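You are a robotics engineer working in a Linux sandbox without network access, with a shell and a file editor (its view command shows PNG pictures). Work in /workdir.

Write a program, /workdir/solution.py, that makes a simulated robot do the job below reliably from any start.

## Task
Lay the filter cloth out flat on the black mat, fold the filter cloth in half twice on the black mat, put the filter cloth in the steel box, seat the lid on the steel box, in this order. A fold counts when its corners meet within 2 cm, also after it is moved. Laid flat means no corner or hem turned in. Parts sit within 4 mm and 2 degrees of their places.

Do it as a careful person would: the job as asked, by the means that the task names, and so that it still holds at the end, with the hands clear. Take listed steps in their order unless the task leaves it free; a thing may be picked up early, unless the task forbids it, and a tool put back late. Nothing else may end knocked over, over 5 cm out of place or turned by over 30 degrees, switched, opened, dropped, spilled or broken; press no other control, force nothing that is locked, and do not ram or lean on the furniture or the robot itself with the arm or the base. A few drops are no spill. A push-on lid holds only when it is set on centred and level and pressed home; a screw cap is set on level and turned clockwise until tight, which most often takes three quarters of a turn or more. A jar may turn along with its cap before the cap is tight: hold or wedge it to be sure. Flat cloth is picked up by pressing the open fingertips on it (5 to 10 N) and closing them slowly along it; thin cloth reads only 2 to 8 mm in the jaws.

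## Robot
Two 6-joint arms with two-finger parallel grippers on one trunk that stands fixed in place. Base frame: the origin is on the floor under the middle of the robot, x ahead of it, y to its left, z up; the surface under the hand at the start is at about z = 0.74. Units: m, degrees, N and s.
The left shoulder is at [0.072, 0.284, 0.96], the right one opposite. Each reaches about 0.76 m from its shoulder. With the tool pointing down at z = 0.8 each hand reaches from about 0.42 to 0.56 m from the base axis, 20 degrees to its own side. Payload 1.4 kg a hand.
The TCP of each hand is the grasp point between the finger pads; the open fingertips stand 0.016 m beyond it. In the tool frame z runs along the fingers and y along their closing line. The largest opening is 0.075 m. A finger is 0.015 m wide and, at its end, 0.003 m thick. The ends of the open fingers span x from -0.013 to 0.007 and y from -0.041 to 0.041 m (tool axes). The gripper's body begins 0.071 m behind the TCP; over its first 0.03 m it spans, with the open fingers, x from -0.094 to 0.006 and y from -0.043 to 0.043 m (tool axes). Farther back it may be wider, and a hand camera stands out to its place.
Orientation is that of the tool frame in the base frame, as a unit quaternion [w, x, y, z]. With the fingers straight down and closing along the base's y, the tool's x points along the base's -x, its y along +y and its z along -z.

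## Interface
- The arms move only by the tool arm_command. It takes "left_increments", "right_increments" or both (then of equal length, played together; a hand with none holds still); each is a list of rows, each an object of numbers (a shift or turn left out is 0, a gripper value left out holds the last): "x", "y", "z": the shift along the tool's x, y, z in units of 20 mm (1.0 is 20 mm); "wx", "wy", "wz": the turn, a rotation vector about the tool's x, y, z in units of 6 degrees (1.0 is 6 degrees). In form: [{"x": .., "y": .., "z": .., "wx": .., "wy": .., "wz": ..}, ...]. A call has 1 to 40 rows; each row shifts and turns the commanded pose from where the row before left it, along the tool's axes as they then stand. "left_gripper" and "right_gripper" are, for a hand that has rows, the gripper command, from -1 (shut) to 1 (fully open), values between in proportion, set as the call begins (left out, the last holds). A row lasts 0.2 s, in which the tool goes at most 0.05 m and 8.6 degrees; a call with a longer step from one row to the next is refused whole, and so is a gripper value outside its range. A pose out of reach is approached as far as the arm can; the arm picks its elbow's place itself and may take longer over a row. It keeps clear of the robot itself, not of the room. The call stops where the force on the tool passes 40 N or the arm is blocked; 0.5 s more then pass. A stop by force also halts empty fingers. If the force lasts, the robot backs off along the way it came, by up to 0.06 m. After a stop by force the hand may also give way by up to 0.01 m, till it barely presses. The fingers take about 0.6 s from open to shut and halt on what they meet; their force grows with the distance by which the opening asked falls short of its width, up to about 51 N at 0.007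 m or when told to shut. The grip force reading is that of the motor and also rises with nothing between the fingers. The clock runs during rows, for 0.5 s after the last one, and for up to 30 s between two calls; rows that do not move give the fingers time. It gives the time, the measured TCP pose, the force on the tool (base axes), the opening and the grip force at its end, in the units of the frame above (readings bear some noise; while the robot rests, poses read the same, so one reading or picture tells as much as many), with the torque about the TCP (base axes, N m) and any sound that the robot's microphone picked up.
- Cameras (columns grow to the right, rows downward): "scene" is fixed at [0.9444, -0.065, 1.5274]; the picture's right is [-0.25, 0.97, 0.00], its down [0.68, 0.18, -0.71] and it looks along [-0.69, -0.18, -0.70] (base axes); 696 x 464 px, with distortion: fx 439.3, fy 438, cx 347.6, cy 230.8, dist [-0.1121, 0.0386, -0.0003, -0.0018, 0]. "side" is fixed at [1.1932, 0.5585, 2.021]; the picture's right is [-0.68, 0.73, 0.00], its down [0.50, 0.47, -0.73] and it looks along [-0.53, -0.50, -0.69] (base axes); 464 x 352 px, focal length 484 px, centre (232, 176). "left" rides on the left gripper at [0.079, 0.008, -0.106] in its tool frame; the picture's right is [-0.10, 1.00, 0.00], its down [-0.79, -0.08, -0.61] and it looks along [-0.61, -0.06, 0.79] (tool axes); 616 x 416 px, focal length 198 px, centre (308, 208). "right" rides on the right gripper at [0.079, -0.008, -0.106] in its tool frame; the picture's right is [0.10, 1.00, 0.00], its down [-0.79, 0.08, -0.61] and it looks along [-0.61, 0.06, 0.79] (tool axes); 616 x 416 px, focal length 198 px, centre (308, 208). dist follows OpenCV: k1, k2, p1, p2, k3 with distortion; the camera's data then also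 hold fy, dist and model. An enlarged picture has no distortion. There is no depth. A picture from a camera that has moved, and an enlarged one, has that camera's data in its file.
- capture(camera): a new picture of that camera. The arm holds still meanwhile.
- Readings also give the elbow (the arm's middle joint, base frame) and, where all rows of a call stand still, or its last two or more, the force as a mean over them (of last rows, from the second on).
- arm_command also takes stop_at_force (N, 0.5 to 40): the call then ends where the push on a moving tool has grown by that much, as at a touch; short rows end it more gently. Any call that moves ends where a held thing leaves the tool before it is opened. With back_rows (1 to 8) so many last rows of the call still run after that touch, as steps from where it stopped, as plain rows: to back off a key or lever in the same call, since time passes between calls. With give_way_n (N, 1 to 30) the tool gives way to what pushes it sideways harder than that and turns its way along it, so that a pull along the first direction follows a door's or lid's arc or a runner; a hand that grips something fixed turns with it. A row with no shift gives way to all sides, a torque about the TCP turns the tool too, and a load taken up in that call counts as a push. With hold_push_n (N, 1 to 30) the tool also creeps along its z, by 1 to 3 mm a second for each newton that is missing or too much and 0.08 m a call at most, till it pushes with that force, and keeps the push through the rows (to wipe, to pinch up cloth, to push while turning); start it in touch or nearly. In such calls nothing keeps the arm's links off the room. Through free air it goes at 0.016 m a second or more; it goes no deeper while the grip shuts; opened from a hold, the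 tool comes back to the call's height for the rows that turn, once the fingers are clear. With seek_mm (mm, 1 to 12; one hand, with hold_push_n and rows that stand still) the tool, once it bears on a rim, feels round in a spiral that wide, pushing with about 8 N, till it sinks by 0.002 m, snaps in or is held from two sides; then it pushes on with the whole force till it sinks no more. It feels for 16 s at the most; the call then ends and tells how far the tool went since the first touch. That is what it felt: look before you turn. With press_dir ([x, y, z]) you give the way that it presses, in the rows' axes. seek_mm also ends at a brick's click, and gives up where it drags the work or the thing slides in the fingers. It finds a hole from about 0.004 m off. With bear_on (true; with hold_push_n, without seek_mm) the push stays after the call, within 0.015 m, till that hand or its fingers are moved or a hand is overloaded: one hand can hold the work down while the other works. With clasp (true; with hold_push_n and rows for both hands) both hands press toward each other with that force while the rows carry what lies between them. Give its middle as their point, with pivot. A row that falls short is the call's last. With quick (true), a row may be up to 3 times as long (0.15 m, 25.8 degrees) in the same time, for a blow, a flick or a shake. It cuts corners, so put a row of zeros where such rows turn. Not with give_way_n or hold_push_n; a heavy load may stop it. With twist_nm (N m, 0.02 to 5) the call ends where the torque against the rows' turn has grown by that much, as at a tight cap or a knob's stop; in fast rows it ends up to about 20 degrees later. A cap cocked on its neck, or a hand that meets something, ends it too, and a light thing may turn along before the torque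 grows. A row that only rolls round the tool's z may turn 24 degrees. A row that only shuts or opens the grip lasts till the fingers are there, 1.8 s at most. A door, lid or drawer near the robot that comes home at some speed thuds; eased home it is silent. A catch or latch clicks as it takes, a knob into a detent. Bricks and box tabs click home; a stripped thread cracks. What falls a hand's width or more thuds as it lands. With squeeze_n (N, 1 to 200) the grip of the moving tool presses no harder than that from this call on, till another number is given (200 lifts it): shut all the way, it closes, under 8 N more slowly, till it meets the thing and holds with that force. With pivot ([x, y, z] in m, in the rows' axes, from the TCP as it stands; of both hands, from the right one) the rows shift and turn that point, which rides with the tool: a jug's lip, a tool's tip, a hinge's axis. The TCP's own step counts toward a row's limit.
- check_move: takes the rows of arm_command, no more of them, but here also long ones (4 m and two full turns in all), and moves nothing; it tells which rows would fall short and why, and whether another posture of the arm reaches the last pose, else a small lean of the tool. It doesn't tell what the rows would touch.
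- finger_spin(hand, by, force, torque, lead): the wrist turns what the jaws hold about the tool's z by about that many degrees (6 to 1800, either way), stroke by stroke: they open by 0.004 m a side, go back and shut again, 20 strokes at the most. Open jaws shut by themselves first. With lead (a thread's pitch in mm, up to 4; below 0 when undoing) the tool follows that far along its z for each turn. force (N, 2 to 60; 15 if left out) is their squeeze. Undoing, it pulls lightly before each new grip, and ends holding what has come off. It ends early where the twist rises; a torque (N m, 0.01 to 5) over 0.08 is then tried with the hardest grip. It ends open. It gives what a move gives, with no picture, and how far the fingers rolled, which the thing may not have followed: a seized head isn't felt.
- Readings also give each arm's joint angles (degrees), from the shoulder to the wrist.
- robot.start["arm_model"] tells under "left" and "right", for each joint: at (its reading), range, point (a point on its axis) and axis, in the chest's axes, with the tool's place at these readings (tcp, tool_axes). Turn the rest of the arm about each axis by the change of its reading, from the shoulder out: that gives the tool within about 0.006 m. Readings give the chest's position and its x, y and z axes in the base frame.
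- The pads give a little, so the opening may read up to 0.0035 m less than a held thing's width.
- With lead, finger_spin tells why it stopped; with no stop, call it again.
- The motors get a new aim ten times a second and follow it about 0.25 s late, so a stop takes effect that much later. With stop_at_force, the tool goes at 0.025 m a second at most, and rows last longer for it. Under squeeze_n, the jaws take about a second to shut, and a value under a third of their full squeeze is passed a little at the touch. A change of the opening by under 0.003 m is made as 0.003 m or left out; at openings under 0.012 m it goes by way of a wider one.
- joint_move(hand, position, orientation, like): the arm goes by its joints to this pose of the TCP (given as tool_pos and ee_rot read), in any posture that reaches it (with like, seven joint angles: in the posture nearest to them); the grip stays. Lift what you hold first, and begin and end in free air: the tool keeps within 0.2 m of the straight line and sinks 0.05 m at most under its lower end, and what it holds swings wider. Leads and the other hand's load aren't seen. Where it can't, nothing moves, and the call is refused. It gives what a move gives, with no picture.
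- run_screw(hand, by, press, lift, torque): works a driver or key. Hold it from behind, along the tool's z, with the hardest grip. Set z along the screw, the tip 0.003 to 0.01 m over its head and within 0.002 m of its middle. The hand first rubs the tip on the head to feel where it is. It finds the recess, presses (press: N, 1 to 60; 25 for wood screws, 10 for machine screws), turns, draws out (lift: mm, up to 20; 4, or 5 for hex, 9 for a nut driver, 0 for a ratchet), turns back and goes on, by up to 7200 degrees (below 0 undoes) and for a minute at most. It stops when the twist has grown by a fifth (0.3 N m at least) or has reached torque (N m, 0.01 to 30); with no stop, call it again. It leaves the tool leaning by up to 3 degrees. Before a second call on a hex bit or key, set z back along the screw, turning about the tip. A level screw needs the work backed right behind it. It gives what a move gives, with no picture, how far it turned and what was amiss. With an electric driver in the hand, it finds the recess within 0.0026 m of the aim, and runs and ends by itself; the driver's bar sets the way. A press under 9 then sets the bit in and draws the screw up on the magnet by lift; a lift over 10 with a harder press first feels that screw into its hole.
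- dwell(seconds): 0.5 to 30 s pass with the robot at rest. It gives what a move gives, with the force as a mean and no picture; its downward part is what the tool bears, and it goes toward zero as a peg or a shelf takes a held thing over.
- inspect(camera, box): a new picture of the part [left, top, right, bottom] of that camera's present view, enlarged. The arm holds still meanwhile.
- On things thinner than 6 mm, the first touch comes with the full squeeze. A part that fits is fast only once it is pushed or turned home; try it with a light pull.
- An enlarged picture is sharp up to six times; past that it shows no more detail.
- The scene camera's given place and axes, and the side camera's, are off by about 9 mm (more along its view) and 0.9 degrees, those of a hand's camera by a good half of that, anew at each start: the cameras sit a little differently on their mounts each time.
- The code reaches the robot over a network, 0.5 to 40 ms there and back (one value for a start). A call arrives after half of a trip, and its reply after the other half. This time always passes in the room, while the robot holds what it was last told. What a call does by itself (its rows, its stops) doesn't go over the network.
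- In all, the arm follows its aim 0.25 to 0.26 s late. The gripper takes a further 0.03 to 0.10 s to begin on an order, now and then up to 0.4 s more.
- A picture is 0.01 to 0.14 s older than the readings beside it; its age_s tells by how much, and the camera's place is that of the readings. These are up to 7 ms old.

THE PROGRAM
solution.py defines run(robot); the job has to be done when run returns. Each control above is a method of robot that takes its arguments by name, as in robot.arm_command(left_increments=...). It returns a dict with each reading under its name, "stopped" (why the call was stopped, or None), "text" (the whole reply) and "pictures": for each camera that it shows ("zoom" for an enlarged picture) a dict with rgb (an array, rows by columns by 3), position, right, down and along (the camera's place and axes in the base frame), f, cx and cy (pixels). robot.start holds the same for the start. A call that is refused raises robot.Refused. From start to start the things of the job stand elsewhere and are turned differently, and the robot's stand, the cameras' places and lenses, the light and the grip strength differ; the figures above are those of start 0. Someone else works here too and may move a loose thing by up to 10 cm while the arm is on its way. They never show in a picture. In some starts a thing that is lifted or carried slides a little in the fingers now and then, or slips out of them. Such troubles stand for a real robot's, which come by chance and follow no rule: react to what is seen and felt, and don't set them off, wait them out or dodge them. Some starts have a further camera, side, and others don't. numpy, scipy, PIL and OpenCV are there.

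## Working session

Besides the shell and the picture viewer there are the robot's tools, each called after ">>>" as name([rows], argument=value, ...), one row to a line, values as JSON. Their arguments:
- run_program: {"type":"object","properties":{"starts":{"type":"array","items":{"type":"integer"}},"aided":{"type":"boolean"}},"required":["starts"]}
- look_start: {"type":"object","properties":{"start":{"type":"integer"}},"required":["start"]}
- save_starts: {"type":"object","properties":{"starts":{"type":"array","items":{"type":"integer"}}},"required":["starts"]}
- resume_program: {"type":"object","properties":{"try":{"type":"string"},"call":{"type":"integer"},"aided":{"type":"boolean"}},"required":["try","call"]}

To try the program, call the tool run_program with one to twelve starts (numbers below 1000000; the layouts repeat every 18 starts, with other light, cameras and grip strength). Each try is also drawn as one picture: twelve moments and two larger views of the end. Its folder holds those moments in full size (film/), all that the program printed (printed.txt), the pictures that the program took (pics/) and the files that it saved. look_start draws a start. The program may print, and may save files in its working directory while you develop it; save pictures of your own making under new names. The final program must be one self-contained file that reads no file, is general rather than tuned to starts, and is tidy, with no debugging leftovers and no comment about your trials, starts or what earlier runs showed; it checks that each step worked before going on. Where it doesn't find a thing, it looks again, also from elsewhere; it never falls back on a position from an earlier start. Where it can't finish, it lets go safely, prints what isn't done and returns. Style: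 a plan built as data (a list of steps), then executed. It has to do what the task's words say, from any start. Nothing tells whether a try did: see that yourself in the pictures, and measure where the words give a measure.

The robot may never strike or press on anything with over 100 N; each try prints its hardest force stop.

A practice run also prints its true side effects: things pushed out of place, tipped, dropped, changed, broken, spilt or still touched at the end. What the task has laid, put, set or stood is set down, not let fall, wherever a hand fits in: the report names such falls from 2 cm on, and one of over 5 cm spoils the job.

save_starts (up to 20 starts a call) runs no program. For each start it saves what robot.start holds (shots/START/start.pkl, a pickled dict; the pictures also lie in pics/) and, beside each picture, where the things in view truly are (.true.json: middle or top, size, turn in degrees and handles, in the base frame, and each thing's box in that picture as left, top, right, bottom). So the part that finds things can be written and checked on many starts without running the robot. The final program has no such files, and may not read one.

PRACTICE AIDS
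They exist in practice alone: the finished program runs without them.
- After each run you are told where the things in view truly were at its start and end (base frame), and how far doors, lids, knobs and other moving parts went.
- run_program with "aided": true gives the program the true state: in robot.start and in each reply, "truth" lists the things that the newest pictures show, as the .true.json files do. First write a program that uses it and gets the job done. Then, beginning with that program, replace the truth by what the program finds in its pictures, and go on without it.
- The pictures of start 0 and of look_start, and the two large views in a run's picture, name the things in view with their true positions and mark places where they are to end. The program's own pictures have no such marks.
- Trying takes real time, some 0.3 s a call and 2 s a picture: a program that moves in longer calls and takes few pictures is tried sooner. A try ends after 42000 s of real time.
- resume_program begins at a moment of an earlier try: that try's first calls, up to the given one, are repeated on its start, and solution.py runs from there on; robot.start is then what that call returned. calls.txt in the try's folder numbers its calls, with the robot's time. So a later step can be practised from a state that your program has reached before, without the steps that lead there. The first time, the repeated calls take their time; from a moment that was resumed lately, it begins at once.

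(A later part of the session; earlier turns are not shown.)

```bash
cd /workdir; cat src/i_box.py src/y_job.py src/z_run.py; cat dev/x21.py; cat dev/harness.py
```

```text
# ---------------------------------------------------------------- into the box

BOX_LIFTING = ((0.008, 0.03, 5), (0.03, 0.06, 10))
BOX_HANGING = ((0.1, 0.14, 30), (0.16, 0.235, 40), (0.16, 0.27, 20))
BOX_TRAILING = ((0.165, 0.27), (0.15, 0.2), (0.07, 0.135), (0.02, 0.07), (0, 0.025))


def box_cloth(job):
    """Scoop up the four loose corners together, hang the cloth by them, and trail it along the box's diagonal."""
    rig, box, hand = job.rig, job.box, job.rig.right
    corner = job.cloth.quad(job.site.ahead)[0 if job.hem_side > 0 else 3]
    options = [scoop for scoop in scoop_options(hand, corner, 4, (0,), (0,)) if direction(scoop.facing) @ job.site.ahead > 0]
    for scoop in options:
        scoop.step *= STEEPER[job.tries[box_cloth] % 3]
    if not options or not take(rig, options[:1], 0.02):
        raise Failed('the folded cloth cannot be taken')
    scoop = options[0]
    if not rig.line({hand: scoop.lifting(BOX_LIFTING)}, speed=0.1) or left_behind(rig, scoop):
        lay_back(rig, [scoop])
        raise Failed('a layer was left behind')
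    yaw = wrap(box.yaw + np.pi / 4 - heading(scoop.bisector), np.pi / 2)
    way = -direction(heading(scoop.bisector) + yaw)
    route = scoop.lifting(BOX_HANGING)
    for back, height in BOX_TRAILING:
        route.append(hand.reach(at(stage_target(box, scoop) + (0.076 - back) * way, height),
                                tipped(way, rad(20)) @ about_z(yaw) @ scoop.axes, route[-1], np.r_[left_of(way), 0]))
    for part in (slice(0, 4), slice(4, None)):
        if not rig.line({hand: route[part]}, speed=0.14) or hand.width < HOLDING:
            raise Failed('the cloth was lost on the way')
        stage_fold(part.start, [scoop])
    let_go(rig, [hand], 0.022)


def boxed(job):
    """Whether the cloth shows in the box's opening, and nowhere outside it."""
    grid = Grid(job.box.middle - 0.2, job.box.middle + 0.2, 0.002)
    beyond = job.box.outside(grid.xy)
    shown = [grid.draw(view, cloth_pixels(view) & ~view.hidden, MAT_Z + BOX_RIM) > 0.5 for view in job.views]
    inside, outside = ([(cloth & part).sum() * grid.step ** 2 for cloth in shown] for part in (beyond < 0, beyond > 0.005))
    note('boxed', np.array(inside) * 10, np.array(outside) * 10)
    return max(inside) > 0.008 and sorted(outside)[-2] < 0.0004


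# ---------------------------------------------------------------- the job

TIME_LIMIT = 1800
MAT_FOCUS, STEEL_FOCUS = np.array([-0.02, 0.04]), np.array([0.05, -0.3])
VANTAGES = np.array([[0.0, -0.12], [0.05, -0.3], [0.2, -0.2], [-0.1, -0.35]])


class Job:
    """The robot, and the things as they were last seen."""

    def __init__(self, rig):
        self.rig, self.site, self.tries = rig, choose_site(rig), Counter()
        self.cloth = self.tips = self.box = self.lid = self.carried = None
        self.views, self.shunned, self.tucked = [], [], []
        self.lays = self.misses = self.hem_side = self.limp_side = 0

    def track(self, views):
        """Follow the lid and the box in these views, search for them where they have moved, and keep clear of them."""
        lid, box = self.lid, self.box
        self.lid = lid = lid and lid.half and fit_lid(views, lid) or find_lid(views) or lid
        if lid and lid.height < BOX_RIM:
            self.box = box = box and fit_box(hide(views, lid), box) or find_box(views, lid) or box
        if lid and box:
            self.rig.obstacles.update(box=Square(box.middle, box.yaw, BOX_HALF + 0.0015, BOX_RIM),
                                      lid=Square(lid.middle, lid.yaw, LID_HALF, lid.height),
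                                      knob=Square(lid.middle, 0.0, KNOB_RADIUS, lid.height + KNOB_TOP))
            stage_things(self)

    def look(self, focus):
        """Stand back, and see the things with all cameras, closely round the focus."""
        rig = self.rig
        rig.travel({hand: watch_pose(hand, focus) for hand in rig.hands})
        hands = [rig.look(hand.name) for hand in rig.hands]
        steel = rig.fixed_views([at(STEEL_FOCUS)], 0.28)
        self.views = hands + (steel if focus is STEEL_FOCUS else rig.fixed_views([at(focus)], 0.25))
        self.cloth, self.tips = cloth_outline(self.views), None
        stage(f'area {self.cloth.area:.4f}')
        self.track(steel + hands)


def steel_found(job):
    return job.box is not None and job.lid is not None


def find_steel(job):
    """Look closely for the box and the lid, each time from elsewhere."""
    rig, place = job.rig, VANTAGES[job.tries[find_steel] % len(VANTAGES)]
    rig.travel({hand: watch_pose(hand, place) for hand in rig.hands})
    job.track(rig.close_views(rig.hands, [at(STEEL_FOCUS)], 0.28))


Step = namedtuple('Step', 'name act check focus tries fall_back')
PLAN = (
    Step('find the box and the lid', find_steel, steel_found, np.array([-0.06, 0.2]), 5, 0),
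    Step('make room for the cloth', park_lid, lid_aside, np.array([-0.06, 0.2]), 4, 0),
    Step('spread the cloth out', spread_cloth, lies_open, MAT_FOCUS, 40, 0),
    Step('lay its corners flat', flatten_tips, lies_flat, MAT_FOCUS, 24, 1),
    Step('fold the cloth in half', fold_once, folded_once, MAT_FOCUS, 10, 2),
    Step('fold the cloth in half again', fold_again, folded_twice, MAT_FOCUS, 12, 3),
    Step('put the cloth in the box', box_cloth, boxed, STEEL_FOCUS, 10, 4),
    Step('seat the lid on the box', seat_lid, seated, STEEL_FOCUS, 8, 0),
)


def free_hands(job):
    """Set down whatever the hands still hold."""
    rig, carried, job.carried = job.rig, job.carried, None
    if carried and carried.hand.opening == 0 and carried.held():
        with suppress(Failed):
            carried.set_down(rig, parking_place(job))
    if carried and carried.hand.opening == 0:
        leave_knob(rig)
    put_down(rig)


def execute(job, plan):
    """Try each step until its check holds, going back where earlier work has come undone; the steps left."""
    done = 0
    while done < len(plan):
        step = plan[done]
        if step.check(job):
            done += 1
        elif step.fall_back and not plan[done - 1].check(job):
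            done -= step.fall_back
        elif job.tries[step.act] >= step.tries or job.rig.time > TIME_LIMIT:
            break
        else:
            job.tries[step.act] += 1
            note('####', step.name, job.tries[step.act])
            focus = step.focus
            try:
                step.act(job)
            except (Failed, job.rig.robot.Refused) as trouble:
                print(f'{step.name}: {trouble}')
                focus = MAT_FOCUS if step.fall_back else focus
            free_hands(job)
            job.look(focus)
    return plan[done:]


def run(robot):
    left = PLAN
    try:
        rig = Rig(robot, start_survey(robot))
        learn_arms(rig)
        left = execute(Job(rig), PLAN)
    except (Failed, robot.Refused) as trouble:
        print(trouble)
    print('Not done: ' + '; '.join(step.name for step in left) if left else 'Done.')
def stage_variant(s,tried): pass
def stage_left(s,share,seen):
    n=SPY[0].n; C=corners_now(); t=s.hand.tip-[0,0,MAT_Z]; k=np.argsort(norm(C-t,axis=1))[:s.layers]
    missed=bool((C[k][:,2]<.025).any()); note('   LEFT',f'pic{n} share {share:.2f} seen {seen:.2f} missed {missed} tool',(C[k]-t)@s.hand.pose()[1],'z',C[k][:,2])
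def stage_target(box,s): return box.middle
def stage_tip(job,corner,views):
    n=SPY[0].n; C=corners_now(); k=norm(C[:,:2]-corner.xy,axis=1).argmin(); d=(C[k,:2]-corner.xy)@corner.inward
    note('   TIP',n-len(views)+1,len(views),corner.xy,corner.inward,'own',int(k),f'in {d*1e3:.1f} z {C[k,2]*1e3:.1f} blunt {corner.blunt*1e3:.1f}')
    return .02 if d>.0095 else 0
plain_look=Job.look
def zoom_look(job,focus):
    plain_look(job,focus); rig=job.rig
    if job.tries[fold_once] and job.cloth.area>.012 and job.cloth.area<.058 and job.lays==0:
        Q=job.cloth.quad(job.site.ahead); ks=((0,1) if job.hem_side>0 else (3,2))[:1+(job.cloth.area>.04)]
        for k in ks:
            n=SPY[0].n+1; [rig.zoom(v,[at(Q[k].xy+.02*Q[k].inward)],.055) for v in job.views[:2]]; rig.fixed_views([at(Q[k].xy+.02*Q[k].inward)],.055); note('   zooms',n,Q[k].xy)
Job.look=zoom_look
def experiment(spy,rig,resumed):
    global TIME_LIMIT,fold_once
    TIME_LIMIT=430; learn_arms(rig)
    first=fold_once
    def fold_once(job): job.lays=0; first(job)
    plan=[s._replace(act={first:fold_once}.get(s.act,s.act)) for s in PLAN[:-1]]
    note('LEFT UNDONE',[s.name for s in execute(Job(rig),plan)])


# ================= dev harness
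import pickle, time, base64, zlib, builtins
np.set_printoptions(precision=3, suppress=True, linewidth=200)
def pack(sv):
    d = dict(sv.__dict__); d['fixed'] = {k: {**v, 'rgb': v['rgb'].shape} for k, v in d['fixed'].items()}
    return pickle.dumps(d)
def unpack(b):
    sv = Survey.__new__(Survey); sv.__dict__.update(pickle.loads(b))
    sv.fixed = {k: {**v, 'rgb': np.zeros(v['rgb'], np.uint8)} for k, v in sv.fixed.items()}
    return sv
class Spy:
    def __init__(s, robot, n=0):
        s.robot, s.start, s.Refused, s.n, s.log, s.rig, s.extra, s.truth, s.t = robot, robot.start, robot.Refused, n, [], None, None, robot.start.get('truth'), 0
        s.states = {}
    def __getattr__(s, name):
        f = getattr(s.robot, name)
        def g(**k):
            if s.rig is not None:
                s.states[s.n] = dict(survey=pack(s.rig.survey), hands=[dict(aim=s.aims[i], goal=h.goal, load=s.loads[i], opening=h.opening) for i, h in enumerate(s.rig.hands)])
            r = f(**k); s.n += 1; s.t = r.get('time_s', s.t)
            if s.rig is not None: s.aims = [h.aim.copy() for h in s.rig.hands]; s.loads = [h.load.copy() for h in s.rig.hands]
            if r.get('truth'): s.truth = r['truth']
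            s.log.append(dict(n=s.n, name=name, args=k, reply=dict(r), x=None if s.rig is None else s.rig.survey.x.copy(), aims=getattr(s, 'aims', None)))
            if name == 'arm_command':
                odd = [l for l in r['text'].split('\n') if not l.startswith(('left_', 'right_', 'chest', 'time_s', 'truth', 'stops so far')) and 'joints allow' not in l]
                if odd: note('!!', ' '.join(odd)[:130])
            return r
        return g
    def attach(s, rig):
        s.rig = rig; s.aims = [h.aim.copy() for h in rig.hands]; s.loads = [h.load.copy() for h in rig.hands]
    def thing(s, name):
        return next((t for t in s.truth if t['name'] == name), None)
    def save(s):
        if s.rig is not None:
            s.states[s.n] = dict(survey=pack(s.rig.survey), hands=[dict(aim=h.aim, goal=h.goal, load=h.load, opening=h.opening) for h in s.rig.hands])
        for e in s.log:
            for p in e['reply'].get('pictures', {}).values():
                if not isinstance(p['rgb'], bytes): p['rgb'] = cv2.imencode('.jpg', p['rgb'][:, :, ::-1], [cv2.IMWRITE_JPEG_QUALITY, 97, cv2.IMWRITE_JPEG_SAMPLING_FACTOR, cv2.IMWRITE_JPEG_SAMPLING_FACTOR_444])[1].tobytes()
        pickle.dump(dict(log=s.log, states=s.states, start=s.start, extra=dict(mat=s.mat, more=s.extra)), open('log.pkl', 'wb'))
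def dev_rig(robot):
    if RESUME is None:
        spy = Spy(robot); survey = start_survey(spy); rig = Rig(spy, survey); spy.attach(rig)
        spy.mat = spy.thing('black mat') if spy.truth else None
        return spy, rig, False
    R = pickle.loads(zlib.decompress(base64.b64decode(RESUME)))
    def off(r): return abs(r[2]['time_s'] - robot.start.get('time_s', r[2]['time_s'])) + norm(np.subtract(r[2]['right_tool_pos'], robot.start.get('right_tool_pos', r[2]['right_tool_pos'])))
    n, st, start = min(R, key=off)
    spy = Spy(robot, n); survey = unpack(st['survey'])
    spy.start = {**start, **{k: v for k, v in robot.start.items()}, 'truth': start['truth']}; spy.mat = start.get('mat'); spy.truth = start['truth']
    rig = Rig(spy, survey)
    for h, d in zip(rig.hands, st['hands']): h.__dict__.update(d)
    spy.attach(rig)
    return spy, rig, True
def to_mat(spy, p):
    m = spy.mat; p = np.array(p, float)
    return (p - [m['top'][0], m['top'][1], 0]) @ about_z(rad(m['yaw'] + 90))
SPY = []
def note(*a):
    with open('notes.txt', 'a') as f: builtins.print(f'[{SPY[0].n} {SPY[0].t:.0f}s]' if SPY else '', *[(x * 1e3).round().astype(int).tolist() if isinstance(x, np.ndarray) else f'{x:.3f}' if isinstance(x, float) else x for x in a], file=f)
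def say(spy, *a): note(*a)
def stage(tag, scoops=None, margin=None):
    spy = SPY[0]; rig = spy.rig; n0 = spy.n
    if scoops:
        if margin: rig.fixed_views([s.hand.tip for s in scoops], margin)
        elif spy.truth: [spy.inspect(camera=s.hand.name,box=[238,140,378,234]) for s in scoops]
    T = next((t for e in spy.log[::-1][:(spy.n - n0 if scoops else 7)] for t in e['reply'].get('truth') or [] if t['name'] == 'filter cloth'), None)
    if T is None: return note('==', tag, *[f'w{s.hand.width * 1e4:.0f}' for s in scoops or []])
    C = to_mat(spy, T['own_corners'])
    if not scoops: return note('==', tag, 'open', T['lies_open'], 'top', T['top_z'], C - [0, 0, MAT_Z], 'D', np.sort([norm(C[i] - C[j]) for i in range(4) for j in range(i)]))
    if margin:
        a, b = [s.hand.tip for s in scoops]; u = unit(np.r_[(a - b)[:2], 0]); F = np.array([np.cross(u, UP), u, UP]).T; m = (a + b) / 2
        L = (C - [m[0], m[1], MAT_Z]) @ F
        return note('  ', tag, 'tips z', np.array([a[2], b[2]]) - MAT_Z, 'span', norm(a - b), 'w', [round(s.hand.width * 1e4) for s in scoops], 'corners(fwd,left,z)', L[np.lexsort((L[:, 0], L[:, 1] < 0))], 'D', np.sort([norm(C[i] - C[j]) for i in range(4) for j in range(i)]))
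    out = []
    for s in scoops:
        t, A = s.hand.pose(); k = np.argsort(norm(C - t, axis=1))[:s.layers]
        out += [f'{s.hand.name[0]} w{s.hand.width * 1e4:.0f} z{(t[2] - MAT_Z) * 1e3:.0f} pinch {(s.pinch - s.xy) @ s.inward * 1e3:.0f} tool', (C[k] - t) @ A]
    note('  ', tag, *out)
def run(robot):
    spy, rig, resumed = dev_rig(robot); SPY[:] = [spy]
    try: experiment(spy, rig, resumed)
    except Exception:
        import traceback; note(traceback.format_exc())
    spy.save()
```

```bash
cd /workdir; cat src/f_cloth_vision.py
```

```text
# ---------------------------------------------------------------- seeing the cloth

TABLE_GRID = Grid((-0.30, -0.47), (0.37, 0.50), 0.001)


def disc(radius):
    return cv2.getStructuringElement(cv2.MORPH_ELLIPSE, (2 * radius + 1,) * 2)


def largest_patch(mask):
    """The outline of the mask's largest patch as (row, column) cells, and the patch with its holes filled."""
    outlines = cv2.findContours(np.uint8(mask), cv2.RETR_EXTERNAL, cv2.CHAIN_APPROX_NONE)[0]
    filled = np.zeros(mask.shape, np.uint8)
    if not outlines:
        return np.zeros((0, 2)), filled > 0
    outline = max(outlines, key=cv2.contourArea)
    return outline[:, 0, ::-1], cv2.drawContours(filled, [outline], 0, 1, -1) > 0


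def table_pixels(view):
    """Where the view shows the table top or what lies on it."""
    rows, columns = view.rgb.shape[:2]
    pixels = np.stack(np.meshgrid(np.arange(2, columns, 4), np.arange(2, rows, 4)), -1)
    xy = view.on_plane(pixels)[..., :2]
    on_table = (xy @ SIDE_NORMALS[:, :2].T < TABLE_SIDES + [-0.005, 0.03, 0.03, 0]).all(-1)
    return cv2.resize(np.uint8(on_table), (columns, rows), interpolation=cv2.INTER_NEAREST) > 0


def cloth_pixels(view):
    """Where the view shows the cloth: bright, and of a hue that no blend of wood and grey has."""
    logs = np.log(cv2.GaussianBlur(view.rgb.astype(np.float32), (0, 0), 2.0) + 4)
    tint = logs[..., :2] - logs[..., 1:] - view.white
    hue, light = tint[..., 1] - 1.47 * tint[..., 0], view.logs[..., 1]
    usable = table_pixels(view) & (view.rgb[..., 2] < 246)
    plain = usable & (hue < 0.055)
    if plain.sum() > 2000:
        hue = hue - np.median(hue[plain])
    hued = usable & (hue > 0.045) & (tint[..., 1] > 0.08) & ((view.rgb[..., 0] < 248) | (tint[..., 1] < 0.25))
    sure = cv2.erode(np.uint8(hued), disc(4)) > 0
    if sure.sum() < 30:
        return np.zeros(light.shape, bool)
    level = np.percentile(light[sure], 60)
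    dark = plain & (light < level - 0.5) & view.grey() & ~view.hidden
    floor = np.median(light[dark]) + 0.2 if dark.sum() > 2000 else level - 0.7
    core = cv2.morphologyEx(np.uint8(hued & (light > floor)), cv2.MORPH_OPEN, disc(2))
    rim = ((cv2.dilate(core, disc(3)) > 0) & (light > np.maximum(cv2.dilate(light, disc(3)) - 0.42, floor))
           & (view.tint()[..., 0] < 0.14) & (tint[..., 1] > 0.09))
    mask = np.uint8(rim | (cv2.erode(core, disc(3)) > 0))
    return cv2.medianBlur(cv2.morphologyEx(mask, cv2.MORPH_CLOSE, disc(2)), 3) > 0


class Outline:
    """The cloth's outline on the mat's plane, as points a millimetre apart, counter-clockwise."""

    def __init__(self, mask):
        cells, self.mask = largest_patch(mask)
        self.area = self.mask.sum() * TABLE_GRID.step ** 2
        self.points = np.zeros((0, 2))
        if self.area > 5e-4:
            xy = gaussian_filter1d(TABLE_GRID.place(cells), 1.0, axis=0, mode='wrap')
            xy = xy if cv2.contourArea(np.float32(xy), True) > 0 else xy[::-1]
            along = np.r_[0, np.cumsum(norm(np.diff(xy, axis=0), axis=1))]
            self.points = np.stack([np.interp(np.arange(0, along[-1], 0.001), along, c) for c in xy.T], 1)
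            self.middle = TABLE_GRID.place(np.argwhere(self.mask).mean(0))

    def peaks(self, arm, widest):
        """Where the outline, taken at this scale, turns left most sharply."""
        if len(self.points) < 4 * arm:
            return []
        ahead, behind = (unit(np.roll(self.points, -k, 0) - self.points) for k in (arm, -arm))
        angles = np.arctan2((left_of(ahead) * behind).sum(1), (ahead * behind).sum(1)) % (2 * np.pi)
        return np.flatnonzero((angles == minimum_filter1d(angles, arm, mode='wrap')) & (angles < widest))

    def square_corner(self, index):
        """The corner that the sides round this point of the outline would make, were its tip not turned."""
        rough = Corner(np.roll(self.points, -index, 0), 36, 80, 0.03)
        return Corner(np.roll(self.points, -self.nearest(self.crossing(rough.xy, rough.inward)), 0), 27, 70, 0.02)

    @cached_property
    def corners(self):
        """The pointed places of the outline, and the square corners whose tips stand up or are turned in."""
        pointed = [Corner(np.roll(self.points, -k, 0), 4, 32, 0.001) for k in self.peaks(22, rad(135))]
        cropped = [self.square_corner(k) for k in self.peaks(55, rad(122))]
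        corners = []
        for corner in sorted(pointed + [c for c in cropped if c.doubt < 7 and c.blunt > 0.003], key=lambda c: c.doubt):
            if all(norm(corner.xy - other.xy) > 0.03 for other in corners):
                corners.append(corner)
        return corners

    def nearest(self, xy):
        return int(norm(self.points - xy, axis=1).argmin())

    def crossing(self, xy, along):
        """The place nearest to xy where the outline crosses the line through it."""
        aside = np.abs((self.points - xy) @ left_of(along))
        return self.points[(norm(self.points - xy, axis=1) + 10 * aside).argmin()]

    def bulge(self, start, end, skip=0.0):
        """How far the outline strays from the straight line between two of its places, the shorter way round."""
        first, last = sorted((self.nearest(start), self.nearest(end)))
        arc = min(self.points[first:last + 1], np.vstack([self.points[last:], self.points[:first + 1]]), key=len)
        middle = np.minimum(norm(arc - start, axis=1), norm(arc - end, axis=1)) >= skip
        return np.abs((arc[middle] - start) @ left_of(unit(end - start))).max(initial=0)

    def quad(self, ahead):
        """The outline's corners near-left, far-left, far-right and near-right, taking it for a rectangle."""
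        if len(self.points) < 300:
            raise Failed('the cloth is not in view')
        ahead = direction(heading(ahead) + wrap(rad(cv2.minAreaRect(np.float32(self.points))[2]) - heading(ahead), np.pi / 2))
        return [self.square_corner((self.points @ (a * ahead + b * left_of(ahead))).argmax())
                for a, b in ((-1, 1), (1, 1), (1, -1), (-1, -1))]


class Corner:
    """A corner of an outline that starts there: where its sides meet, how much of its tip is missing, how sure it is."""

    def __init__(self, points, first, last, missing):
        sides, anchors, wobble = [], [], 0
        for stretch in (points[first:last], points[-first:-last:-1]):
            anchor, way = stretch.mean(0), np.linalg.svd(stretch - stretch.mean(0))[2][0]
            wobble = max(wobble, np.abs((stretch - anchor) @ left_of(way)).max())
            sides.append(way * np.sign(way @ (stretch[-1] - stretch[0])))
            anchors.append(anchor)
        steps = np.linalg.lstsq(np.transpose([sides[0], -sides[1]]), anchors[1] - anchors[0], rcond=None)[0]
        crossing = anchors[0] + steps[0] * sides[0]
        self.inward = unit(sides[0] + sides[1])
        self.blunt = max(((np.vstack([points[:last], points[-last:]]) - crossing) @ self.inward).min(), 0)
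        self.xy = crossing if self.blunt < missing + 0.003 else points[0]
        self.handle = self.xy + max((points[0] - self.xy) @ self.inward - 0.012, 0) * self.inward
        self.angle = np.arccos(np.clip(sides[0] @ sides[1], -1, 1))
        self.doubt = (((self.angle - np.pi / 2) / rad(12)) ** 2 + (max(self.blunt - missing, 0) / 0.0015) ** 2
                      + (wobble / 0.0015) ** 2 + missing / 0.01)


def cloth_outline(views):
    """The outline of what some view shows as cloth and no view shows as bare."""
    cloth, bare = False, False
    for view in views:
        pixels, light = cloth_pixels(view), view.logs[..., 1]
        pale = ~pixels & ~view.wood() & (light > (np.median(light[pixels]) - 0.3 if pixels.any() else np.inf))
        unknown = view.hidden | (cv2.dilate(cv2.erode(np.uint8(pale), disc(2)), disc(4)) > 0)
        shown = np.uint8(TABLE_GRID.draw(view, pixels, MAT_Z + 0.001) > 0.5)
        filled = largest_patch(cv2.morphologyEx(shown, cv2.MORPH_CLOSE, disc(9)))[1]
        cloth, bare = cloth | filled, bare | (TABLE_GRID.draw(view, ~unknown, MAT_Z + 0.001) > 0.9) & ~filled
    return Outline(cv2.morphologyEx(np.uint8(cloth & ~bare), cv2.MORPH_OPEN, disc(1)))


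def printed_line(views, xy, along, stretch, height, reach):
    """The point abreast of xy on the line that is printed along this stretch from it; None if none shows."""
    across = np.arange(-reach - 0.006, reach + 0.006, 0.0005)
    spots = xy + np.linspace(*stretch, 17)[:, None, None] * along + across[:, None] * left_of(along)
    offsets = []
    for view in views:
        pixels = view.project(np.dstack([spots, np.full(spots.shape[:2], MAT_Z + height)]))
        if view.inside(pixels).all() and not view.sample(np.uint8(view.hidden), pixels).any():
            blue = gaussian_filter1d(view.sample(view.logs[..., 2] - view.logs[..., 0], pixels).mean(0), 2)
            dip = np.minimum(blue[:-24], blue[24:]) - blue[12:-12]
            offsets += [across[12 + dip.argmax()]] if dip.max() > 0.012 else []
    return xy + np.median(offsets) * left_of(along) if offsets else None
```

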